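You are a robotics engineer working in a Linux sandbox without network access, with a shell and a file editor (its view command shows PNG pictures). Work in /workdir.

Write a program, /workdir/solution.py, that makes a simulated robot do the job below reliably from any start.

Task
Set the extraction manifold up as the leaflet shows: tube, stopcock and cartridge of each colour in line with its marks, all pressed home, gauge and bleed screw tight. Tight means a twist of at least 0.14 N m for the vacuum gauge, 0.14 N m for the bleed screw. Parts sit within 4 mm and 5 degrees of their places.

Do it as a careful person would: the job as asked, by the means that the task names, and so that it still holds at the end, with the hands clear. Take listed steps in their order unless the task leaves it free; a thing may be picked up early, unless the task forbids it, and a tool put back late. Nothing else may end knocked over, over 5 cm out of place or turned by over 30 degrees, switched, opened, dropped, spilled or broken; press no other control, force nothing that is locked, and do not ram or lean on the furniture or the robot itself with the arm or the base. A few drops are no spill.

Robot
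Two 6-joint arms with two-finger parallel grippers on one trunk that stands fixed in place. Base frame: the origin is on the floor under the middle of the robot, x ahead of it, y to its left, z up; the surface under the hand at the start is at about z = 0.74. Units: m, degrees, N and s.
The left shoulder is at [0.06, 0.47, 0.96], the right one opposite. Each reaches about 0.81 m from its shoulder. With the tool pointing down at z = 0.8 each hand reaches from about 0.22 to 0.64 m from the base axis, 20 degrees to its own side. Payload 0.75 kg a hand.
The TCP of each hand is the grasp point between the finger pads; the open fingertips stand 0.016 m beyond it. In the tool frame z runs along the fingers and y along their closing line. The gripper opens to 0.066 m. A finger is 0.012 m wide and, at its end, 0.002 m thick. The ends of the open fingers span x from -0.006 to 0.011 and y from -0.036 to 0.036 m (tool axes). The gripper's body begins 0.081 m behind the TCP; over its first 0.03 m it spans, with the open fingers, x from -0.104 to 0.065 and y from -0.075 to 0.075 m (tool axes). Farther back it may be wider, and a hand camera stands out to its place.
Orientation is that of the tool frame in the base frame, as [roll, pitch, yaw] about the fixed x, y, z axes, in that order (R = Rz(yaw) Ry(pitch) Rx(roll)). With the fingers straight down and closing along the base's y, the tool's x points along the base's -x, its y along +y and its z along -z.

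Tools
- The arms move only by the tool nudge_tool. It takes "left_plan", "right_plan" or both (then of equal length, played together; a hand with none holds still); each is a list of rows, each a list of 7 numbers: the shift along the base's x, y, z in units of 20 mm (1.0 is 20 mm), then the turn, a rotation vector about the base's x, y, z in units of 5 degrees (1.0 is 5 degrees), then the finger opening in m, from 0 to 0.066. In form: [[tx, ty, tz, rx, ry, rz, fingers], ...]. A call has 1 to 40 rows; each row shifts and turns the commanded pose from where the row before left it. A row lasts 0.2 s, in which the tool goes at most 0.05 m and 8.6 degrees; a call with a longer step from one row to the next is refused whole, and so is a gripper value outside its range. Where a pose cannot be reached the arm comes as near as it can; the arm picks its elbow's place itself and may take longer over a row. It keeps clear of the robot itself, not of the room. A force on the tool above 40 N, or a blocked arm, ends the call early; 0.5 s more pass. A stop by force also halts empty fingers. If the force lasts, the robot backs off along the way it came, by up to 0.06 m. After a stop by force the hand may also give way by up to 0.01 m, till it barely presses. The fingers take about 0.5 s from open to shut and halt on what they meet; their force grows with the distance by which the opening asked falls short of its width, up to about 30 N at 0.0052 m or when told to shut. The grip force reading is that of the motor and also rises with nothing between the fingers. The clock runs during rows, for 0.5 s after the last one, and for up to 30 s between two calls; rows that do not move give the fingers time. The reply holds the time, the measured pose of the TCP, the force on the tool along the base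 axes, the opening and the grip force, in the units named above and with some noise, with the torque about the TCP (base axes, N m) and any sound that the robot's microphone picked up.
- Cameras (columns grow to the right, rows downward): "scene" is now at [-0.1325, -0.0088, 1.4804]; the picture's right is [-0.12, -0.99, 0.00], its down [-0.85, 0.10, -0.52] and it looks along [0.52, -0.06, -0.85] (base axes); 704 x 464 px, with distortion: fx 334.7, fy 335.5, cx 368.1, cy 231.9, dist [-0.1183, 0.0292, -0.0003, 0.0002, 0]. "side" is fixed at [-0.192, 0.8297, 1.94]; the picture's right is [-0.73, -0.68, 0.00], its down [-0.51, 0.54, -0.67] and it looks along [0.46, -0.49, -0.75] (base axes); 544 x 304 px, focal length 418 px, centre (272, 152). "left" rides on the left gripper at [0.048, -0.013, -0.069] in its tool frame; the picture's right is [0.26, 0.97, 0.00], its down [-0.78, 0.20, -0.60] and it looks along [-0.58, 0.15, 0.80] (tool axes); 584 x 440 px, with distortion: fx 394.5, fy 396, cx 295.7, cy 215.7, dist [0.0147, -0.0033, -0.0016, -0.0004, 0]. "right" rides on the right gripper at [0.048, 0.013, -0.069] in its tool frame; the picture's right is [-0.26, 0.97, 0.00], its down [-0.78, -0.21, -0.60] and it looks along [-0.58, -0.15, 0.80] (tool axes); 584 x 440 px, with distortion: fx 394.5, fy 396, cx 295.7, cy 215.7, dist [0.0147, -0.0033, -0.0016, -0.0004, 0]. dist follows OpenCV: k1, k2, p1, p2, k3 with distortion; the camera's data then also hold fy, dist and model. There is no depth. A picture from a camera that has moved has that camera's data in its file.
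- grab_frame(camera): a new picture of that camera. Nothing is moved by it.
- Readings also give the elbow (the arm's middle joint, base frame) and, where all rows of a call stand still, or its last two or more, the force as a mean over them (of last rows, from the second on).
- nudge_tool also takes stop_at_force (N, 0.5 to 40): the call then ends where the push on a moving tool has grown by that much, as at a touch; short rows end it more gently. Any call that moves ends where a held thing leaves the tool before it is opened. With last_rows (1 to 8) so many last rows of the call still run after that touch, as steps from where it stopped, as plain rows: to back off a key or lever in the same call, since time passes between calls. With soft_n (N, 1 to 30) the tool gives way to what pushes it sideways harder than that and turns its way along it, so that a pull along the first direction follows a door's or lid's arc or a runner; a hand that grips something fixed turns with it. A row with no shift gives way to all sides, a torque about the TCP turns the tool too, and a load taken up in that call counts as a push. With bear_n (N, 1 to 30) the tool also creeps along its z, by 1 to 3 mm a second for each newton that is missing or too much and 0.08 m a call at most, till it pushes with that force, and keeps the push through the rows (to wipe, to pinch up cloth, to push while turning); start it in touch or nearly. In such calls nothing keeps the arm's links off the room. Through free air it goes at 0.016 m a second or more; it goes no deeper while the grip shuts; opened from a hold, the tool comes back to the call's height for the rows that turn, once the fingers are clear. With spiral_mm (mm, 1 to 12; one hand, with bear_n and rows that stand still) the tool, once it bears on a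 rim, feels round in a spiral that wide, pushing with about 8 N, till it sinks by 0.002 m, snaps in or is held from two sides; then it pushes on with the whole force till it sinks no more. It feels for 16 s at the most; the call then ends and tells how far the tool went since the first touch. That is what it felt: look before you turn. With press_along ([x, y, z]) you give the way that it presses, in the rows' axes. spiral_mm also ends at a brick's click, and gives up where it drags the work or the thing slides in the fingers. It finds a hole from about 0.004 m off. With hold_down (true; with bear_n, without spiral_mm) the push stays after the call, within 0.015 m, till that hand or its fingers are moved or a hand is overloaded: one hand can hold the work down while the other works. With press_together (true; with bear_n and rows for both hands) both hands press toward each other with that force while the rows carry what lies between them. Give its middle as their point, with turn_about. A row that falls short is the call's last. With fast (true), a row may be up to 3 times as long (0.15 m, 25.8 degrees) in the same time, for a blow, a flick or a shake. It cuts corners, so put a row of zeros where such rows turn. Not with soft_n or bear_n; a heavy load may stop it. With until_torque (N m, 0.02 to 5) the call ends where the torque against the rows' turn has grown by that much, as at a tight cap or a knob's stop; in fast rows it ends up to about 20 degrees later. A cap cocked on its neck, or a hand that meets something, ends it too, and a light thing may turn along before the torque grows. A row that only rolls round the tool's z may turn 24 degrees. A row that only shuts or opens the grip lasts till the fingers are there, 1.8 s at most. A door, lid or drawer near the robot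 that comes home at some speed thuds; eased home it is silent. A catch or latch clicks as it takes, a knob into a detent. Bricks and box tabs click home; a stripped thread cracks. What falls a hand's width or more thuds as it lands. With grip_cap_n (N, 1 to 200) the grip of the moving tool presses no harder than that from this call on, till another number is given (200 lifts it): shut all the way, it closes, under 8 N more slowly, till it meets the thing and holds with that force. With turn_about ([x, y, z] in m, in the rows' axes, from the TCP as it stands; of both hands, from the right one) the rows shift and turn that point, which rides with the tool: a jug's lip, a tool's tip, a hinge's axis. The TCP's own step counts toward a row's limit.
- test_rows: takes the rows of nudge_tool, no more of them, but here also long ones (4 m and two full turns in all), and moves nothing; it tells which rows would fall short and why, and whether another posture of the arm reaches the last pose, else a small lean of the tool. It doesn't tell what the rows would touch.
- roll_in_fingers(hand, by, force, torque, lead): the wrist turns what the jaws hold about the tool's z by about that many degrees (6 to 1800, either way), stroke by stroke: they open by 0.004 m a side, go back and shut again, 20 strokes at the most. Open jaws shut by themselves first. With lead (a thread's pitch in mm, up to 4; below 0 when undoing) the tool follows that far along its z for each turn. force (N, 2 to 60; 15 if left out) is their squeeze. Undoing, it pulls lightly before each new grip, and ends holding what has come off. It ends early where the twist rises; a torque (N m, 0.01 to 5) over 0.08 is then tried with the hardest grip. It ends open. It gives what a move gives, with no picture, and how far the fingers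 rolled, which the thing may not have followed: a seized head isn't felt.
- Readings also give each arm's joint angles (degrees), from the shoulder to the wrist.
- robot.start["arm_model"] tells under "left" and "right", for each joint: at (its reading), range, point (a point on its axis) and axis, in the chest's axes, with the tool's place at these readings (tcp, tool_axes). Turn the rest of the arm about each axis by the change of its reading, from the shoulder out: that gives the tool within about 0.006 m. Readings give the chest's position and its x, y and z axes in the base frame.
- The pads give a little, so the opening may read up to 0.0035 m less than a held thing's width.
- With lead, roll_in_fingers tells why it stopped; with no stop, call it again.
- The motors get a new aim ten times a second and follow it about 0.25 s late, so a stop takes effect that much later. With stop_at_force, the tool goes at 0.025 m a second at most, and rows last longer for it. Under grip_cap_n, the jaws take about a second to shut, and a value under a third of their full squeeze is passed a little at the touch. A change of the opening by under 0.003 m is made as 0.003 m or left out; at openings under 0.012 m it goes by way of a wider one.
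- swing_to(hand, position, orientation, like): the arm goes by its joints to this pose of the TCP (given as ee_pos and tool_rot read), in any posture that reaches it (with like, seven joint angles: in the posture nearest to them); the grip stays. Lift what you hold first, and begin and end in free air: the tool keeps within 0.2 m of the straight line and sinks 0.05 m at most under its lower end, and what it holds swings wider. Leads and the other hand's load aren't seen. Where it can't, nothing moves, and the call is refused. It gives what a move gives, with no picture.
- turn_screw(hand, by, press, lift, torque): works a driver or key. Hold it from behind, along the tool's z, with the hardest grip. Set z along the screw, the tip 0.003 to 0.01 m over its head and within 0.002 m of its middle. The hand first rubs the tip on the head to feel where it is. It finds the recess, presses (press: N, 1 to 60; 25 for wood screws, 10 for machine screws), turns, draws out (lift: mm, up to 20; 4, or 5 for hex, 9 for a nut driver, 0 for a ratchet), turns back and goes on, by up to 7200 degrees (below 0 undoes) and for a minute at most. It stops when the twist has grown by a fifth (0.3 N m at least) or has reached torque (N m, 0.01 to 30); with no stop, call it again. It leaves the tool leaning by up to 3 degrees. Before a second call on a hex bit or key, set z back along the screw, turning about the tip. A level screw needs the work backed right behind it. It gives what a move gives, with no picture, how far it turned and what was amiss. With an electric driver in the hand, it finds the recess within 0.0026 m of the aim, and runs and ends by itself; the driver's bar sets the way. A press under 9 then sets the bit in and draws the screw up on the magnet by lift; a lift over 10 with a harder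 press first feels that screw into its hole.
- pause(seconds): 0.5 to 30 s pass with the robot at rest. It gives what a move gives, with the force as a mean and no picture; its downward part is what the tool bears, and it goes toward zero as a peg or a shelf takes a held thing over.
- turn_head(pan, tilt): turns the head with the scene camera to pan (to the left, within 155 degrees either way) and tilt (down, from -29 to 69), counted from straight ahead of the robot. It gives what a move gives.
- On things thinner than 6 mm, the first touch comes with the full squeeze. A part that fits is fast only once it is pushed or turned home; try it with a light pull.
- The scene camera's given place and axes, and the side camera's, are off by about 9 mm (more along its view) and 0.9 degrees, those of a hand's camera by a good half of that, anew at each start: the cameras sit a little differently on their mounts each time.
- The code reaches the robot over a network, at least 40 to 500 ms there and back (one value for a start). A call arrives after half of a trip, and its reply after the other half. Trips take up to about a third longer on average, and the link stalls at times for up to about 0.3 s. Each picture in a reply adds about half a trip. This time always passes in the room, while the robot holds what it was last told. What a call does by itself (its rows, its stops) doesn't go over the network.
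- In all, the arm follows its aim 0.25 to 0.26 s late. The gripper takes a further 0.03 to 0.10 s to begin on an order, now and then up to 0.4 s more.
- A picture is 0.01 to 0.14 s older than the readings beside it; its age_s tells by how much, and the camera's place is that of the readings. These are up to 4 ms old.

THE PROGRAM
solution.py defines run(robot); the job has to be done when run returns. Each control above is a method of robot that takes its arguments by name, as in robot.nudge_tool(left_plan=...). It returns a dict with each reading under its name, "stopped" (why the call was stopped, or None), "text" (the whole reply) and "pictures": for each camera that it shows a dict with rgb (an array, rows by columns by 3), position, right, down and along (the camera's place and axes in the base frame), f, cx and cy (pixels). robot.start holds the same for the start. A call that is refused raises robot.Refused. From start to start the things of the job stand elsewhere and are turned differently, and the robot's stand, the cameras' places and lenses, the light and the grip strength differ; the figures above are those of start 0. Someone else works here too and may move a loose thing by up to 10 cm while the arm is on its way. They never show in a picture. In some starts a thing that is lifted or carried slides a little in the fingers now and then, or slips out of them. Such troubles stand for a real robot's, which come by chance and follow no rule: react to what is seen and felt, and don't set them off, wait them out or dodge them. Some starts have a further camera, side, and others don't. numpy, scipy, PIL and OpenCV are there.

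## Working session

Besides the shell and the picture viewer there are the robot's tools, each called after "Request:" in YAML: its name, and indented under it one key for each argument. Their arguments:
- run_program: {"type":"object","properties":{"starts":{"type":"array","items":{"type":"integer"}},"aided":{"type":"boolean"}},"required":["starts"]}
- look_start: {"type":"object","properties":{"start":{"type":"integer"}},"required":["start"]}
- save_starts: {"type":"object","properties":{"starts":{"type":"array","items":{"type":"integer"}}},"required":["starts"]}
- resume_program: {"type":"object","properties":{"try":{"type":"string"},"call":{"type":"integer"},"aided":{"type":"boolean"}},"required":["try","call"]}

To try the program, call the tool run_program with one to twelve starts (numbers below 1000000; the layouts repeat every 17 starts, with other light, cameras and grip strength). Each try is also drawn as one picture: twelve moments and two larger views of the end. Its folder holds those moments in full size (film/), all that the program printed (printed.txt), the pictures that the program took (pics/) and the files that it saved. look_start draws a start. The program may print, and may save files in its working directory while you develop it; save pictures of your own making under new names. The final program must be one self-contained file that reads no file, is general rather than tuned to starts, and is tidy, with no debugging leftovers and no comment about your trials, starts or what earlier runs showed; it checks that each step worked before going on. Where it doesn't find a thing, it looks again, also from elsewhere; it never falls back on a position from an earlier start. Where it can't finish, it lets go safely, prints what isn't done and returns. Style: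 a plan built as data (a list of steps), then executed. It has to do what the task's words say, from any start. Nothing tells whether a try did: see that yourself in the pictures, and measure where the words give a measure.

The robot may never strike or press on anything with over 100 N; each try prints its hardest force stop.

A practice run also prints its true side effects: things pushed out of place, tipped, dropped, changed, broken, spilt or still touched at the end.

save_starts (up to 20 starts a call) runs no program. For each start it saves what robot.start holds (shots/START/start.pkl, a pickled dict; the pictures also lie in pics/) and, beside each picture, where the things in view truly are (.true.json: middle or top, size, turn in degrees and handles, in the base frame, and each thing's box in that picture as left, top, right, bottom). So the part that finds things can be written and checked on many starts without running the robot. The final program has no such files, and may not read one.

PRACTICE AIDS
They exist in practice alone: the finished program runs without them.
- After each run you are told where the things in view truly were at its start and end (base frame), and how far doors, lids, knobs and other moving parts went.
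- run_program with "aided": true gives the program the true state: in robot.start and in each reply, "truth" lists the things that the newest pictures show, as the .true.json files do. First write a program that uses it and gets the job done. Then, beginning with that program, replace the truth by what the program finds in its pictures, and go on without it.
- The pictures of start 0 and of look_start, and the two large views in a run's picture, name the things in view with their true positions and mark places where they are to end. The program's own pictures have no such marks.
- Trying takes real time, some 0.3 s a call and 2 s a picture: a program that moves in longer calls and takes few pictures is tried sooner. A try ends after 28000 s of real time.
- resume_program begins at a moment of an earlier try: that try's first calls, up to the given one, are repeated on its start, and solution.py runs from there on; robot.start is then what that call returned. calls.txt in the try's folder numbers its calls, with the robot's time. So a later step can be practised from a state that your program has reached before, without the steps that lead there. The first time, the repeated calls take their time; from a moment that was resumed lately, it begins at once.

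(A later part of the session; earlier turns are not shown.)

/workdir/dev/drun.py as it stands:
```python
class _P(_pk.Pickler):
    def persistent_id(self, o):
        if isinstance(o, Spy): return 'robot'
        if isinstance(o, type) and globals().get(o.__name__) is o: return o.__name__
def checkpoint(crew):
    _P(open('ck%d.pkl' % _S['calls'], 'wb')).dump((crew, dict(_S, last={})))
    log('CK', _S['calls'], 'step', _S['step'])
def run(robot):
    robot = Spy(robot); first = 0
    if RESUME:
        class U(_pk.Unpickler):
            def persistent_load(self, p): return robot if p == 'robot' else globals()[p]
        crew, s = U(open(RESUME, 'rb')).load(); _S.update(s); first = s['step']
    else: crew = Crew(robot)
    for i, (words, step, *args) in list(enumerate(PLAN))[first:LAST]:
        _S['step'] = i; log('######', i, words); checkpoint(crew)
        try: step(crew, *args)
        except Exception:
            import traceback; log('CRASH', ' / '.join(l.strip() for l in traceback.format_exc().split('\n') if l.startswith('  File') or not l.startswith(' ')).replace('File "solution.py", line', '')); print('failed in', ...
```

View /tmp/a.png

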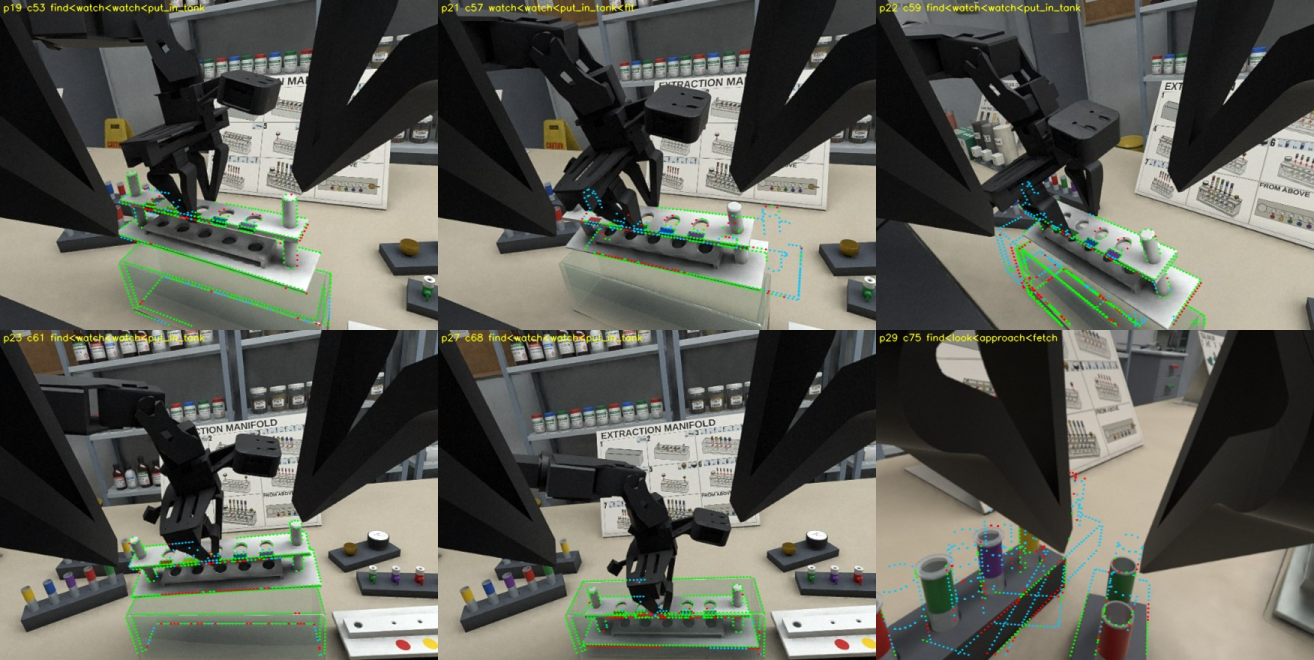

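```bash
cd /workdir/dev; wc -l p*.py dbg.py drun.py; cat b.sh l.sh
```

```text
  215 p10_fitter.py
  135 p11_crew.py
   97 p1_base.py
  161 p2_solids.py
  290 p3_vision.py
  168 p4_things.py
  179 p5_arm.py
   57 p6_bench.py
  184 p7_hand.py
   50 p8_racks.py
  208 p9_plan.py
   13 plot.py
   65 dbg.py
   19 drun.py
 1841 total
#!/bin/bash
# b.sh [last step] [run call] -> dev solution.py
cd /workdir/dev; R=None; [ -n "$2" ] && R="'$(ls -d /workdir/runs/$2*/ | tail -1)ck$3.pkl'"
echo "RESUME, LAST = $R, ${1:-99}" > /tmp/cfg.py
./mk.sh p1_base.py p2_solids.py p3_vision.py p4_things.py p5_arm.py p6_bench.py p7_hand.py p8_racks.py p9_plan.py p10_fitter.py p11_crew.py dbg.py /tmp/cfg.py drun.py
#!/bin/bash
# l.sh run [from-regex] [n lines] [filter-out]
f=$(ls -d /workdir/runs/$1*/ | tail -1)log.txt
sed -n "/${2:-.}/,\$p" $f | grep -vE "${4:-miss|read_rack}" | head -${3:-60} | sed -E 's/ +/ /g; s/\[ /[/g; s/ [0-9]+s\]/]/' | cut -c1-${W:-210}
```

```bash
cd /workdir/dev; cat p1_base.py p2_solids.py
```

```text
"""Sets up a vacuum extraction manifold with a two-armed robot.

The arms are soft and their readings are only roughly true, so every grasp and every insertion
is steered by the hand's own camera: solid models of the parts are fitted to the edges in its
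pictures. The scene camera supplies a map of the bench, which is used to plan the grasps and to
slide the tank to where the working arm reaches it.
"""
from collections import namedtuple
from contextlib import contextmanager
from itertools import islice, product

import cv2
import numpy as np
from scipy.optimize import least_squares, linear_sum_assignment
from scipy.sparse import csr_matrix
from scipy.sparse.csgraph import dijkstra
from scipy.spatial import ConvexHull
from scipy.spatial.distance import cdist
from scipy.spatial.transform import Rotation

MM = 0.001
BENCH = 0.74
UP = np.array([0.0, 0.0, 1.0])
COLOURS = ("red", "yellow", "green", "blue", "purple")


class Trouble(Exception):
    """A step could not be done."""


class Lost(Trouble):
    """A thing is not where the map has it."""

    def __init__(self, thing):
        super().__init__(f"the {thing.name} was not found")
        self.thing = thing


# ----------------------------------------------------------------------------------------------
# Poses: 4 x 4 matrices, metres and degrees
# ----------------------------------------------------------------------------------------------

def turn(vector):
    return cv2.Rodrigues(np.asarray(vector, float))[0]


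def turn_vector(matrix):
    return Rotation.from_matrix(matrix).as_rotvec()


def pose(place=(0, 0, 0), rotation=None):
    result = np.eye(4)
    result[:3, 3] = place
    if rotation is not None:
        result[:3, :3] = rotation
    return result


def planar(x, y, yaw, z=0.0):
    return pose((x, y, z), turn(UP * np.radians(yaw)))


def lift(height):
    return pose(UP * height)


def inverse(frame):
    rotation = frame[:3, :3].T
    return pose(-rotation @ frame[:3, 3], rotation)


def apply(frame, points):
    return np.asarray(points, float) @ frame[:3, :3].T + frame[:3, 3]


def yaw_of(frame):
    return np.degrees(np.arctan2(frame[1, 0], frame[0, 0]))


def lean_of(frame):
    return np.degrees(np.arccos(np.clip(frame[2, 2], -1, 1)))


def wrap(angle):
    return (angle + 180) % 360 - 180


def unit(vectors):
    return vectors / (np.linalg.norm(vectors, axis=-1, keepdims=True) + 1e-12)


def tool_pose(place, heading, tilt=0.0):
    """The tool pointing down, then leant by tilt so that it points toward the heading."""
    leant = turn((0, -np.radians(tilt), 0)) @ np.diag([-1.0, 1.0, -1.0])
    return pose(place, turn(UP * np.radians(heading)) @ leant)


# ----------------------------------------------------------------------------------------------
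# Solid models
# ----------------------------------------------------------------------------------------------

# How each material looks, as a multiple of the bench's red, green and blue, and how opaque it is.
LOOKS = {
    "white": (1.20, 1.27, 1.42, 1.0),
    "grey": (0.60, 0.63, 0.70, 1.0),
    "dark": (0.41, 0.45, 0.54, 1.0),
    "black": (0.22, 0.23, 0.27, 1.0),
    "finger": (0.16, 0.17, 0.19, 1.0),
    "brass": (0.80, 0.62, 0.17, 1.0),
    "clear": (0.62, 0.68, 0.78, 0.65),
    "glass": (0.62, 0.82, 0.85, 0.14),
    "glass edges": (1.0, 1.0, 1.0, 0.0),
    "red": (1.10, 0.38, 0.40, 1.0),
    "yellow": (1.30, 1.18, 0.40, 1.0),
    "green": (0.42, 0.88, 0.60, 1.0),
    "blue": (0.42, 0.65, 1.38, 1.0),
    "purple": (0.72, 0.52, 1.18, 1.0),
}
SIDE_LIGHT = np.array([0.56, 0.53, 0.48])
EDGE_SPACING = 1.25 * MM


class Hull:
    """A convex solid with flat faces. trust tells how far a fit may rely on its edges."""

    def __init__(self, corners, look, trust=1.0):
        self.corners, self.look, self.trust = np.array(corners, float) * MM, look, trust
        hull = ConvexHull(self.corners)
        self.planes = hull.equations[np.unique(hull.equations.round(5), axis=0, return_index=True)[1]]
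        self.lines = sorted(
            tuple(sorted(set(hull.simplices[face]) & set(hull.simplices[other])))
            for face, others in enumerate(hull.neighbors) for other in others
            if face < other and hull.equations[face, :3] @ hull.equations[other, :3] < 0.95)

    def edges(self):
        points, tangents = [], []
        for first, second in self.lines:
            start, span = self.corners[first], self.corners[second] - self.corners[first]
            count = int(np.linalg.norm(span) / EDGE_SPACING - 0.33)
            points.append(start + np.outer((np.arange(count) + 1) / (count + 1), span))
            tangents.append(np.tile(unit(span), (count, 1)))
        return np.vstack(points), np.vstack(tangents)


class Cylinder:
    """An upright cylinder; one of no height is a printed disc or the mouth of a hole."""

    def __init__(self, x, y, diameter, bottom, top, look, trust=1.0):
        self.flat = top == bottom
        top += 0.05 * self.flat
        self.shape = np.array([x, y, diameter / 2, bottom, top]) * MM
        self.look, self.trust = look, trust
        x, y, radius = x * MM, y * MM, diameter / 2 * MM
        self.corners = np.array([(x + radius * np.cos(a), y + radius * np.sin(a), z * MM)
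                                 for a in np.arange(8) * np.pi / 4 for z in (bottom, top)])

    def edges(self):
        x, y, radius, bottom, top = self.shape
        count = 24 if radius > 5.3 * MM else 12
        angles = np.arange(count) * 2 * np.pi / count
        outward = np.column_stack([np.cos(angles), np.sin(angles), 0 * angles])
        heights = (top,) if self.flat else (bottom, top)
        return (np.vstack([(x, y, z) + radius * outward for z in heights]),
                np.vstack([np.cross(UP, outward)] * len(heights)))

    def outline(self, eye):
        """Points on the two lines that bound the cylinder as seen from the eye."""
        x, y, radius, bottom, top = self.shape
        count = int((top - bottom) / (1.5 * MM) - 0.33)
        toward = np.arctan2(eye[1] - y, eye[0] - x)
        spread = np.arccos(min(1.0, radius / (np.hypot(eye[0] - x, eye[1] - y) + 1e-9)))
        return np.array([(x + radius * np.cos(a), y + radius * np.sin(a), z)
                         for a in (toward - spread, toward + spread)
                         for z in np.linspace(bottom, top, max(count, 0) + 2)[1:-1]]).reshape(-1, 3)


def box(xs, ys, zs, look, trust=1.0):
    """A box between the given limits in mm; a single number stands for a width about zero."""
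    xs, ys, zs = [(-v / 2, v / 2) if np.isscalar(v) else v for v in (xs, ys, zs)]
    return Hull([(x, y, z) for x in xs for y in ys for z in zs], look, trust)


class Model:
    """Solids that are fixed to one another."""

    def __init__(self, solids):
        self.solids = solids
        self.rounds = [s for s in solids if isinstance(s, Cylinder)]
        hulls = [s for s in solids if isinstance(s, Hull)]
        self.shapes = np.array([s.shape for s in self.rounds]).reshape(-1, 5)
        most = max([len(s.planes) for s in hulls], default=1)
        self.planes = np.array([np.resize(s.planes, (most, 4)) for s in hulls]).reshape(-1, most, 4)
        self.looks = np.array([LOOKS[s.look] for s in self.rounds + hulls])
        self.corners = np.vstack([s.corners for s in solids])
        self.fixed_edges = [(*s.edges(), s) for s in solids if s.trust]

    def edges(self, eye):
        """Points, tangents, trust and glassiness of all edges that may show from the eye."""
        found = list(self.fixed_edges)
        for solid in self.rounds:
            if solid.trust:
                points = solid.outline(eye)
                found.append((points, np.tile(UP, (len(points), 1)), solid))
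        counts = [len(f[0]) for f in found]
        return (np.vstack([f[0] for f in found]), np.vstack([f[1] for f in found]),
                np.repeat([f[2].trust for f in found], counts),
                np.repeat([f[2].look.startswith("glass") for f in found], counts))

    def gap(self, points):
        """How far each point is from the nearest solid, at least."""
        sideways = np.linalg.norm(points[:, None, :2] - self.shapes[:, :2], axis=2) - self.shapes[:, 2]
        rounds = np.maximum(sideways, np.maximum(self.shapes[:, 3] - points[:, 2:], points[:, 2:] - self.shapes[:, 4]))
        hulls = (self.planes[..., :3] @ points.T + self.planes[..., 3:]).max(1).T
        return np.hstack([rounds, hulls]).min(1)

    def hits(self, eye, rays):
        """Distance to each solid along each ray (infinite for a miss), and whether it is hit from above."""
        with np.errstate(divide="ignore", invalid="ignore"):
            offset = eye[:2] - self.shapes[:, :2]
            flat = (rays[:, :2] ** 2).sum(1)[:, None] + 1e-12
            half = rays[:, :2] @ offset.T
            root = np.sqrt(half ** 2 - flat * ((offset ** 2).sum(1) - self.shapes[:, 2] ** 2))
            low, high = [(self.shapes[:, k] - eye[2]) / rays[:, 2:] for k in (3, 4)]
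            side, cap = (-half - root) / flat, np.minimum(low, high)
            enter, leave = np.maximum(side, cap), np.minimum((-half + root) / flat, np.maximum(low, high))
            round_hits = np.where((enter < leave) & (enter > 0), enter, np.inf)
            round_tops = (cap > side) & (rays[:, 2:] < 0)
            slope = (rays @ self.planes[..., :3].reshape(-1, 3).T).reshape(len(rays), *self.planes.shape[:2])
            reach = -(self.planes[..., :3] @ eye + self.planes[..., 3]) / slope
            entries = np.where(slope < 0, reach, -np.inf)
            enter, leave = entries.max(2), np.where(slope > 0, reach, np.inf).min(2)
            hull_hits = np.where((enter < leave) & (enter > 0), enter, np.inf)
            hull_tops = self.planes[np.arange(len(self.planes)), entries.argmax(2), 2] > 0.8
        return np.hstack([round_hits, hull_hits]), np.hstack([round_tops, hull_tops])


def trace(scene, eye, rays, reach=None):
    """The colour that each ray meets in a scene of (model, pose) pairs, and how much light gets
    as far as reach."""
    distances, tops, looks = [], [], []
    for model, frame in scene:
        distance, top = model.hits(apply(inverse(frame), eye), rays @ frame[:3, :3])
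        met = np.isfinite(distance).any(0)
        distances.append(distance[:, met])
        tops.append(top[:, met])
        looks.append(model.looks[met])
    distances, tops, looks = np.hstack(distances), np.hstack(tops), np.vstack(looks)
    order = np.argsort(distances, 1)[:, :9]
    distances, tops = np.take_along_axis(distances, order, 1), np.take_along_axis(tops, order, 1)
    opacity = looks[order, 3] * np.isfinite(distances)
    colours = looks[order, :3] * np.where((tops | (opacity < 1))[..., None], 1.0, SIDE_LIGHT)
    through = np.cumprod(np.column_stack([np.ones(len(rays)), 1 - opacity]), 1)
    colour = (colours * (opacity * through[:, :-1])[..., None]).sum(1) + through[:, -1:]
    if reach is None:
        return colour
    return colour, np.prod(1 - opacity * (distances < reach[:, None] - 0.4 * MM), 1)
```

```bash
cd /workdir/dev; cat p3_vision.py p4_things.py
```

```text
# ----------------------------------------------------------------------------------------------
# Pictures, and fitting models to them
# ----------------------------------------------------------------------------------------------

def tones(colours):
    """Brightness, green against red and blue against green, as logarithms."""
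    logs = np.log(np.maximum(colours, 0) + 0.08)
    return np.stack([np.log(np.maximum(colours.mean(-1), 0) + 0.08),
                     logs[..., 1] - logs[..., 0], logs[..., 2] - logs[..., 1]], -1)


def bench_colour(pixels):
    """The commonest warm, bright colour among the pixels."""
    pixels = pixels.reshape(-1, 3)
    level = pixels.mean(1)
    pixels = pixels[(level > 0.55 * np.percentile(level, 90)) & (pixels.max(1) < 252)] + 1
    casts = np.log(pixels[:, 1:] / pixels[:, :2])
    counts, reds, blues = np.histogram2d(*casts.T, bins=100, range=[(-0.6, 0.4)] * 2)
    counts = cv2.GaussianBlur(counts, (0, 0), 1.2)
    peaks = np.argwhere((counts == cv2.dilate(counts, np.ones((5, 5)))) & (counts > 0.25 * counts.max()))
    red, blue = peaks[np.argmin(peaks.sum(1))]
    near = np.hypot(casts[:, 0] - reds[red] - 0.005, casts[:, 1] - blues[blue] - 0.005) < 0.03
    return np.median(pixels[near], 0)


class Picture:
    """A picture with its lens and the camera's pose; colours are multiples of the bench's."""

    def __init__(self, data, frame=None, bench=None):
        axes = np.column_stack([data["right"], data["down"], data["along"]])
        self.frame = pose(data["position"], Rotation.from_matrix(axes).as_matrix()) if frame is None else frame
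        self.focal = np.array([data["f"], data.get("fy", data["f"])])
        self.centre = np.array([data["cx"], data["cy"]])
        self.distortion = np.array(data.get("dist", np.zeros(5)), float)
        rgb = np.asarray(data["rgb"], np.float32)
        self.size = np.array(rgb.shape[1::-1])
        small = cv2.blur(rgb, (3, 3))[::3, ::3].reshape(-1, 3)
        self.bench = bench_colour(small) if bench is None else bench
        ratios = small / self.bench
        bare = (np.abs(tones(ratios)[:, 1:]).max(1) < 0.035) & (ratios.mean(1) > 0.5)
        level = np.median(ratios[bare]) if bare.mean() > 0.04 else np.percentile(ratios.mean(1), 90) / 1.1
        self.colours = (rgb / (self.bench * level)).astype(np.float32)

    @property
    def eye(self):
        return self.frame[:3, 3]

    def project(self, points):
        """Pixels of points; those behind or far beside the camera land far outside the picture."""
        seen = (points - self.eye) @ self.frame[:3, :3]
        depth = np.maximum(seen[..., 2], 1e-6)
        x, y = np.clip(seen[..., 0] / depth, -9, 9), np.clip(seen[..., 1] / depth, -9, 9)
        k1, k2, p1, p2, k3 = self.distortion
        square = np.minimum(x * x + y * y, 2.5)
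        radial = 1 + square * (k1 + square * (k2 + square * k3))
        bent = np.stack([x * radial + 2 * p1 * x * y + p2 * (square + 2 * x * x),
                         y * radial + 2 * p2 * x * y + p1 * (square + 2 * y * y)], -1)
        return bent * self.focal + self.centre - 0.5

    def rays(self, pixels):
        lens = np.array([[self.focal[0], 0, self.centre[0]], [0, self.focal[1], self.centre[1]], [0, 0, 1]])
        flat = cv2.undistortPoints(np.asarray(pixels, float).reshape(-1, 1, 2) + 0.5, lens, self.distortion)
        return unit(np.column_stack([flat[:, 0], np.ones(len(flat))])) @ self.frame[:3, :3].T

    def shows(self, pixels, margin=0):
        return ((pixels > margin) & (pixels < self.size - 1 - margin)).all(-1)

    def sample(self, pixels, image=None):
        pixels = pixels.astype(np.float32)
        return cv2.remap(self.colours if image is None else image, pixels[..., 0], pixels[..., 1],
                         cv2.INTER_LINEAR, borderMode=cv2.BORDER_REPLICATE)


class Matches:
    """The edges of a model that should show in a picture, and where they are found in it."""

    def __init__(self, picture, model, frame, others, search):
        self.picture = picture
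        points, tangents, trust, glass = model.edges(apply(inverse(frame), picture.eye))
        placed = apply(frame, points)
        pixels = picture.project(placed)
        along = picture.project(placed + tangents @ frame[:3, :3].T * MM) - pixels
        scale = np.linalg.norm(along, axis=1)
        stride = np.ceil(4.0 / (scale * EDGE_SPACING / MM + 1e-6)).clip(1, 99).astype(int)
        index = np.flatnonzero(picture.shows(pixels, 5) & (np.arange(len(points)) % stride == 0))
        self.count = 0
        if len(index):
            index, sides = self._showing(index, placed, pixels, unit(along), glass, [(model, frame)] + others)
            self.count = len(index)
        self.index, self.points, self.trust = index, points[index], trust[index]
        self.normals = unit(along[index]) @ np.array([[0.0, 1.0], [-1.0, 0.0]])
        self.pixels = pixels[index]
        self.shifts = self.steps = np.zeros((0, 2 * search + 1))
        if self.count:
            self.shifts, self.steps = self._search(sides, glass[index], search)

    def _showing(self, index, placed, pixels, along, glass, scene):
        """Keeps the edge points that are in sight and have a clear, lone step of colour."""
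        picture = self.picture
        away = placed[index] - picture.eye
        reach = np.linalg.norm(away, axis=1)
        index = index[trace(scene, picture.eye, away / reach[:, None], reach)[1] > 0.4]
        if not len(index):
            return index, None
        normals = along[index] @ np.array([[0.0, 1.0], [-1.0, 0.0]])
        probes = pixels[index, None] + np.array([-2.2, -0.5, 0.5, 2.2])[:, None] * normals[:, None]
        sides = tones(trace(scene, picture.eye, picture.rays(probes))).reshape(-1, 4, 3)
        weights = np.array([1.0, 4.0, 3.0])
        step = np.linalg.norm((sides[:, 2] - sides[:, 1]) * weights, axis=1)
        clutter = sum(np.linalg.norm((sides[:, a] - sides[:, b]) * weights, axis=1) for a, b in ((0, 1), (2, 3)))
        keep = (step > np.where(glass[index], 0.08, 0.12)) & (clutter < 0.4 * step)
        return index[keep], sides[keep, 1:3]

    def _search(self, sides, glass, search):
        """The steps of colour along each normal: where they lie, and how like the expected one they are."""
        offsets = np.arange(-search - 4, search + 5)
        along = self.normals @ np.array([[0.0, 1.0], [-1.0, 0.0]])
        line = self.pixels[:, None] + offsets[:, None] * self.normals[:, None]
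        spread = np.where(glass, 2.0, 1.0)[:, None, None] * along[:, None]
        profile = np.mean([self.picture.sample(line + k * spread) for k in (-1.5, -0.5, 0.5, 1.5)], 0)
        profile = cv2.sepFilter2D(profile, -1, np.array([0.25, 0.5, 0.25]), np.ones(1))
        shades, expected = tones(profile), sides[:, 1] - sides[:, 0]
        tint = cv2.sepFilter2D(shades[..., 1], -1, np.array([-1.0, -1.0, 0, 1.0, 1.0]), np.ones(1))
        strength = np.where(glass[:, None], (tint * np.sign(expected[:, 1:2]))[:, 1:-1],
                            np.linalg.norm(profile[:, 2:] - profile[:, :-2], axis=2))[:, 2:-2]
        before, peak, after = strength[:, :-2], strength[:, 1:-1], strength[:, 2:]
        left, right = shades[:, 2:-6], shades[:, 6:-2]
        size = np.linalg.norm(expected[:, 1:], axis=1, keepdims=True)
        grain = 0.02 * (np.exp(-sides[..., 0].min(1, keepdims=True)) - 0.8)
        slack = np.column_stack([0.22 + 0.4 * np.abs(expected[:, 0]),
                                 0.02 + 0.4 * size + grain, 0.03 + 0.4 * size + grain])
        cost = (((right - left - 0.85 * expected[:, None]) / slack[:, None]) ** 2).sum(2)
        for seen, side in ((left, sides[:, 0]), (right, sides[:, 1])):
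            vivid = np.linalg.norm(side[:, 1:], axis=1, keepdims=True)
            slack = np.array([0.6, 0.05, 0.07]) + np.array([0, 0.45, 0.45]) * (vivid + 0.3 * size + 2 * grain)
            cost += np.minimum((((seen - side[:, None]) / slack[:, None]) ** 2).sum(2), 5)
        faint = np.where(glass, 0.03, 0.05)[:, None]
        quality = np.exp(-cost / 6) * np.maximum(peak, 0) ** 2 / (peak ** 2 + faint ** 2)
        quality *= (peak >= before) & (peak > after)
        within = (0.5 * (after - before) / np.maximum(2 * peak - before - after, 1e-6)).clip(-0.5, 0.5)
        return offsets[4:-4] + within, quality

    def predict(self, frame):
        """How many pixels each edge shifts along its normal if the model stands at frame."""
        return ((self.picture.project(apply(frame, self.points)) - self.pixels) * self.normals).sum(1)


class Fit:
    """The pose of a model that best explains the edges in a picture with other things in it.

    The pose may leave the guess by about slack = (mm along x, y, z, degrees about x, y, z), about the
    pivot and in the given axes of the model. Edges are searched for within fewer and fewer pixels.
    """

    def __init__(self, picture, model, others, guess, slack, pivot=(0, 0, 0), searches=(24, 8, 4), axes=np.eye(3)):
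        self.guess, self.pivot = guess, np.asarray(pivot, float)
        root = np.kron(np.eye(2), axes) / np.r_[np.array(slack[:3]) * MM, np.radians(slack[3:])]
        self.stiffness = root @ root.T
        self.change = np.zeros(6)
        for search in searches:
            self.matches = Matches(picture, model, self.frame, others, search)
            if search > 6 and self.matches.steps.any():
                self._vote(search)
            for tolerance in np.geomspace(1.0 + search / 6, 0.7 + search / 16, 4):
                self._improve(tolerance)
        self._judge()

    def _moved(self, change):
        rotation = turn(change[3:])
        return self.guess @ pose(self.pivot + change[:3] - rotation @ self.pivot, rotation)

    @property
    def frame(self):
        return self._moved(self.change)

    def _linearise(self):
        shifts = self.matches.predict(self.frame)
        moved = [self.matches.predict(self._moved(self.change + 1e-6 * axis)) for axis in np.eye(6)]
        return shifts, (np.column_stack(moved) - shifts[:, None]) / 1e-6

    def _nearest(self, shifts, tolerance):
        """For each edge, how far the likeliest step lies from it, and how good that step is."""
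        errors = shifts[:, None] - self.matches.shifts
        best = np.argmax(self.matches.steps / (1 + (errors / (2 * tolerance)) ** 2), 1)[:, None]
        return np.take_along_axis(errors, best, 1)[:, 0], np.take_along_axis(self.matches.steps, best, 1)[:, 0]

    def _vote(self, search):
        """Draws poses from handfuls of steps and takes the one that the most telling edges agree with."""
        slopes, steps, trust = self._linearise()[1], self.matches.steps, self.matches.trust
        spread = np.linalg.inv(slopes.T @ (slopes * trust[:, None]) / 4 + self.stiffness)
        say = np.sqrt(((slopes @ spread) * slopes).sum(1)) * trust
        chances = (steps ** 2 * say[:, None]).ravel()
        drawn = np.random.default_rng(0).choice(chances.size, (1500, 8), p=chances / chances.sum())
        chosen, shifts = slopes[drawn // steps.shape[1]], self.matches.shifts.ravel()[drawn][..., None]
        across = chosen.transpose(0, 2, 1) / 2
        changes = np.linalg.solve(across @ chosen + self.stiffness,
                                  across @ shifts - (self.stiffness @ self.change)[:, None])[..., 0]
        changes[0] = 0
        width = 0.8 + search / 16
        near = cv2.GaussianBlur(steps, (0, 0), width, sigmaY=0.01, borderType=cv2.BORDER_CONSTANT) * 2.5 * width
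        near = np.pad(np.minimum(near, steps.max(1, keepdims=True)), ((0, 0), (1, 1)))
        columns = np.rint(changes @ slopes.T).astype(int).clip(-search - 1, search + 1) + search + 1
        strain = (((self.change + changes) @ self.stiffness) * (self.change + changes)).sum(1)
        self.change = self.change + changes[np.argmax(near[np.arange(len(say)), columns] @ say / say.sum() - 0.004 * strain)]

    def _improve(self, tolerance):
        shifts, slopes = self._linearise()
        errors, quality = self._nearest(shifts, tolerance)
        weights = quality * self.matches.trust / (1 + (errors / tolerance) ** 2) ** 2 / (2 * tolerance) ** 2
        self.information = slopes.T @ (slopes * weights[:, None]) + self.stiffness
        self.change = self.change - np.linalg.solve(
            self.information, slopes.T @ (weights * errors) + self.stiffness @ self.change)

    def _judge(self):
        """support is the share of the expected edges that are where the model puts them, weakest the
        same for the direction with the least of it, and doubt how far the pivot may be off."""
        shifts, slopes = self._linearise()
        errors, quality = self._nearest(shifts, 1.0)
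        trust = self.matches.trust
        agreed = trust * (np.abs(errors) < 1.5) * (quality > 0.12)
        expected, found = [slopes.T @ (slopes * share[:, None]) / 20 + self.stiffness for share in (trust, agreed)]
        self.support = agreed.sum() / (trust.sum() + 5)
        self.weakest = min(np.linalg.eigvals(np.linalg.solve(expected, found)).real.min(), self.support)
        self.doubt = np.sqrt(np.trace(np.linalg.inv(self.information)[:3, :3]))


def ramp(values, start, end):
    return np.clip((values - start) / (end - start), 0, 1)


def kinds_in(picture):
    """For each kind of surface, how much each pixel looks like it (0 to 1)."""
    shades = tones(cv2.GaussianBlur(picture.colours, (0, 0), 0.7))
    level, green, blue = np.exp(shades[..., 0]) - 0.08, shades[..., 1], shades[..., 2]
    neutral = tones(np.array(LOOKS["white"][:3]))[1:] / 2
    cast = shades[..., 1:] - neutral
    vivid = ramp(np.linalg.norm(cast, axis=2), 0.15, 0.45) * ramp(level, 0.16, 0.26)
    kinds = {}
    for name in COLOURS:
        kinds[name] = vivid * ramp(unit(cast) @ unit(tones(np.array(LOOKS[name][:3]))[1:] - neutral), 0.72, 0.9)
    kinds["vivid"] = np.max([kinds[name] for name in COLOURS], 0)
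    kinds["dark"] = ramp(level, 0.7, 0.5) * (1 - vivid)
    kinds["white"] = ramp(blue, 0.04, 0.09) * ramp(level, 0.75, 0.95) * (1 - vivid)
    kinds["tinted"] = ramp(green, 0.012, 0.04) * ramp(level, 0.6, 0.75) * ramp(blue - green, 0.04, 0.01) * (1 - vivid)
    kinds["bench"] = ramp(green, 0.04, 0.02) * ramp(blue, 0.08, 0.04) * ramp(level, 0.55, 0.7) * (1 - vivid)
    return {name: image.astype(np.float32) for name, image in kinds.items()}


def search_bench(picture, kinds, probes, centre, reach, yaws, cell, wanted=3, base=BENCH):
    """The likeliest poses, with scores, of a thing that stands within reach = (x, y) of the centre.

    Probes are (x, y, z in mm, kind of surface, weight) in the thing's own axes.
    """
    margin = int(np.ceil(max(np.hypot(p[0], p[1]) for p in probes) * MM / cell)) + 1
    counts = [int(r / cell) for r in reach]
    xs, ys = [c + np.arange(-n - margin, n + margin + 1) * cell for c, n in zip(centre, counts)]
    grid = np.stack(np.meshgrid(xs, ys, indexing="ij"), -1)
    layers = {}
    for height in {p[2] for p in probes}:
        pixels = picture.project(np.dstack([grid, np.full(grid.shape[:2], base + height * MM)]))
        for kind in {p[3] for p in probes if p[2] == height}:
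            layers[height, kind] = picture.sample(pixels, kinds[kind]) * picture.shows(pixels)
    scores = np.zeros((len(yaws), 2 * counts[0] + 1, 2 * counts[1] + 1), np.float32)
    offsets = np.array([p[:3] for p in probes]) * MM
    for score, yaw in zip(scores, yaws):
        for (i, j, _), probe in zip(np.rint(apply(planar(0, 0, yaw), offsets) / cell).astype(int) + margin, probes):
            score += probe[4] * layers[probe[2], probe[3]][i:i + score.shape[0], j:j + score.shape[1]]
    scores /= sum(p[4] for p in probes if p[4] > 0)
    best = scores.max(0)
    found = []
    for _ in range(wanted):
        i, j = np.unravel_index(best.argmax(), best.shape)
        found.append((best[i, j], planar(xs[i + margin], ys[j + margin], yaws[scores[:, i, j].argmax()], base)))
        cv2.circle(best, (int(j), int(i)), int(0.025 / cell), -9, -1)
    return found


def fingers(opening):
    """Both fingers in the tool's axes."""
    solids = []
    for side in (1, -1):
        inner = opening / MM / 2 - 0.1
        tip = [(x, side * (inner + y), 16) for x in (-1.5, 8.5) for y in (0, 1.7)]
        knee = [(x, side * (inner + y), -29) for x in (-17.6, 17.6) for y in (4.45, 21.3)]
        root = [(x, side * (inner + y), z) for x, z in ((-19, -29), (19, -27), (30, -37), (30, -60), (-28, -60))
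                for y in (4, 26)]
        solids += [Hull(tip + knee, "finger"), Hull(root, "finger", 0)]
    return Model(solids)


# ----------------------------------------------------------------------------------------------
# The things on the bench (sizes in mm; each has its origin under its middle)
# ----------------------------------------------------------------------------------------------

Part = namedtuple("Part", "kind colour")
GAUGE, BLEED = Part("gauge", "black"), Part("bleed screw", "brass")
PORT_PITCH, RACK_PITCH, THREAD_X = 34, 37, 116
BANDS = {"tube": 62, "cartridge": 57, "stopcock": 17}
TANK_FLOOR, TANK_RIM, LID_LEGS, LID_TOP, CARRIER_TOP = 6, 95, 28, 50, 52
STACKING = {"tank": 0.0, "carrier": TANK_FLOOR * MM, "lid": (TANK_RIM - LID_LEGS) * MM}


def part_solids(part, x=0, z=0):
    """The solids of a small part whose lowest point is at x, z."""
    def ring(diameter, bottom, top, look, trust=1.0):
        return Cylinder(x, 0, diameter, z + bottom, z + top, look, trust)

    if part.kind == "tube":
        return [ring(16, 4, 50, "clear", 0.5), ring(16, 50, 73.5, part.colour), ring(16, 73.5, 75, "clear", 0.2)]
    if part.kind == "cartridge":
        return [ring(4, 0, 10, "clear", 0.3), ring(15.3, 12, 44, "clear", 0.5), ring(15.3, 44, 70, part.colour),
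                ring(15.3, 70, 72.5, "clear", 0.2), ring(20, 72.5, 74, "clear", 0.2)]
    if part.kind == "stopcock":
        return [ring(4, 0, 8, "white", 0.3), ring(12, 8, 26, part.colour), ring(12, 26, 36, "white"),
                box((x - 1.4, x + 1.4), (-14.6, -10.7), (z + 10.4, z + 25.5), part.colour, 0.5),
                box((x - 3, x + 3), (-10.7, 0), (z + 15, z + 21), part.colour, 0)]
    if part.kind == "gauge":
        return [ring(10, 0, 17, "brass", 0), ring(40, 17, 35, "black"), ring(36, 35, 35, "white")]
    return [ring(10, 0, 17, "brass", 0), ring(25.4, 17, 29, "brass")]


class Thing:
    """Something that stands on the bench, with the small parts that it holds."""

    def __init__(self, name, size, solids, probes, walls=None):
        self.name, self.size, self.solids, self.own_probes = name, size, solids, probes
        self.walls = walls
        self.holds = {}
        self.frame = None
        self.stack = [self]
        self._models = {}

    @property
    def bulk(self):
        """What a hand must keep clear of."""
        return self.walls or self.model

    def outline(self, margin=0.0):
        """The corners of its footprint, in its own axes."""
        half = np.array(self.size[:2]) * MM / 2 + margin
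        return np.array([(x * half[0], y * half[1], 0) for x, y in ((1, 1), (-1, 1), (-1, -1), (1, -1))])

    @property
    def model(self):
        key = frozenset(self.holds.items())
        if key not in self._models:
            parts = [solid for part, seat in self.holds.items() for solid in part_solids(part, *seat)]
            self._models[key] = Model(self.solids + parts)
        return self._models[key]

    @property
    def probes(self):
        """Points of the thing, with the kind of surface that shows there."""
        marks = {kind: (height, "vivid") for kind, height in BANDS.items()}
        marks.update({"gauge": (35, "white"), "bleed screw": (27, "yellow")})
        return self.own_probes + [(x, 0, z + marks[part.kind][0], marks[part.kind][1], 2)
                                  for part, (x, z) in self.holds.items()]

    def move_to(self, frame):
        """Moves it on the map, with all that it stands on or that stands on it."""
        change = frame @ inverse(self.frame)
        for thing in self.stack:
            moved = change @ thing.frame
            thing.frame = planar(*moved[:2, 3], yaw_of(moved), thing.frame[2, 3])

    @contextmanager
    def lacking(self, part):
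        """Leaves one part out for a while."""
        holds, self.holds = self.holds, {other: seat for other, seat in self.holds.items() if other != part}
        try:
            yield
        finally:
            self.holds = holds

    def seat(self, part):
        x, z = self.holds[part]
        return pose((x * MM, 0, z * MM))


def grid(xs, ys, zs, kind, weight=1.0):
    return [(x, y, z, kind, weight) for x in xs for y in ys for z in zs]


def make_tank():
    """Each glass surface tints what lies behind it, so the tank is made of thin sheets."""
    def sheet(level):
        return level - 0.05, level

    solids = [box(279.4, 77.4, (-2, TANK_RIM), "glass edges"), box(268.4, 66, (7, TANK_RIM), "glass edges"),
              box(268.4, 66, sheet(7), "glass", 0)]
    for side in (1, -1):
        for x, y, bottom in ((139.7, 38.7, -2), (134.2, 33, 7)):
            solids += [box(2 * x, sheet(side * y), (bottom, TANK_RIM), "glass", 0),
                       box(sheet(side * x), 2 * y, (bottom, TANK_RIM), "glass", 0)]
        solids += [box(279.4, (side * 33, side * 38.7), sheet(TANK_RIM), "glass", 0),
                   box((side * 134.2, side * 139.7), 66, sheet(TANK_RIM), "glass", 0)]
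    probes = grid((-132, -90, -45, 0, 45, 90, 132), (-33, 33), (8, 48, 87), "tinted")
    walls = [box(280, (side * 33, side * 39), (0, TANK_RIM), "glass", 0) for side in (1, -1)]
    walls += [box((side * 134, side * 140), 78, (0, TANK_RIM), "glass", 0) for side in (1, -1)]
    return Thing("tank", (280, 78, TANK_RIM), solids, probes, Model(walls))


def make_carrier():
    solids = [box(265, 62, (0, 4), "white"), box(244, 38, (47, CARRIER_TOP), "white"),
              box(170, 32, (4, 20), "grey", 0)]
    solids += [Cylinder(side * 108, 0, 14, 4, 84, "white") for side in (1, -1)]
    probes = grid((-112, -88, -51, -17, 17, 51, 88, 112), (-13, 0, 13), (CARRIER_TOP,), "white", 0.4)
    probes += grid((-125, 125), (-24, 24), (4,), "white", 0.5)
    for index, colour in enumerate(COLOURS):
        x = (index - 2) * PORT_PITCH
        solids += [Cylinder(x, 0, 17.5, CARRIER_TOP, CARRIER_TOP, "grey", 0.4),
                   box((x - 9, x + 9), (-19.1, -11.5), (47, CARRIER_TOP + 0.1), colour)]
        probes += [(x, -15, CARRIER_TOP, colour, 2), (x, 0, CARRIER_TOP, "dark", 0.6)]
    return Thing("carrier", (265, 62, 84), solids, probes)


def make_lid():
    solids = [box(280, 78, (30, 38), "white"), box(279, 77, (LID_LEGS, 30), "black", 0),
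              box(265, 26, (38, LID_TOP), "white"), box((132, 152), 6, (41, 47), "brass", 0)]
    solids += [Cylinder(x, y, 8, 1, LID_LEGS, "black", 0.5) for x in (-129, 129) for y in (-28, 28)]
    solids += [Cylinder(x, 0, 11, LID_TOP, LID_TOP, "grey", 0.5) for x in (-THREAD_X, THREAD_X)]
    probes = grid((-130, -95, 95, 130), (-30, 30), (38,), "white") + grid((-51, -17, 17, 51), (0, 30), (44,), "white")
    for index, colour in enumerate(COLOURS):
        x = (index - 2) * PORT_PITCH
        solids += [Cylinder(x, -26, 16.8, 38, 38, colour), Cylinder(x, 0, 4.6, LID_TOP, LID_TOP, "dark", 0.3)]
        probes.append((x, -26, 38, colour, 3))
    return Thing("lid", (304, 78, LID_TOP), solids, probes)


def make_leaflet():
    """A board that leans back from the front edge of its footprint."""
    board = Hull([(x, y, z) for x in (-212, 212) for y, z in ((-80, 0), (80, 257), (80, 0))], "white", 0)
    probes = []
    for share in (0.04, 0.3, 0.6, 0.96):
        y, z = 160 * share - 80, round(257 * share)
        probes += grid((-200, -140, -70, 0, 70, 140, 200), (y,), (z,), "white")
        probes += grid((-226, 226), (y,), (z,), "white", -1)
    probes += grid((-200, -100, 0, 100, 200), (-92,), (0,), "white", -1)
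    probes += grid((-200, -100, 0, 100, 200), (88,), (272,), "white", -1)
    return Thing("leaflet", (424, 160, 257), [board], probes)


# For each kind of rack: its length, width and height, and how high above the bench its parts stand.
RACKS = {"tube": (190, 44, 30, 4), "cartridge": (190, 44, 34, 4), "stopcock": (190, 48, 16, 8),
         "screw": (130, 56, 18, 10)}


def make_rack(kind, colours=COLOURS):
    length, width, height, foot = RACKS[kind]
    xs, ys = np.linspace(-1, 1, 6) * (length / 2 - 6), (6 - width / 2, width / 2 - 6)
    probes = grid(xs, ys, (3, height), "dark", 0.5)
    probes += grid((-length / 2 - 12, length / 2 + 12), (0,), (height // 2,), "dark", -1)
    rack = Thing(kind + " rack", (length, width, height), [box(length, width, (0, height), "dark")], probes)
    if kind == "screw":
        rack.holds = {BLEED: (-33, foot), GAUGE: (33, foot)}
    else:
        rack.holds = {Part(kind, colour): ((index - 2) * RACK_PITCH, foot) for index, colour in enumerate(colours)}
    return rack
```

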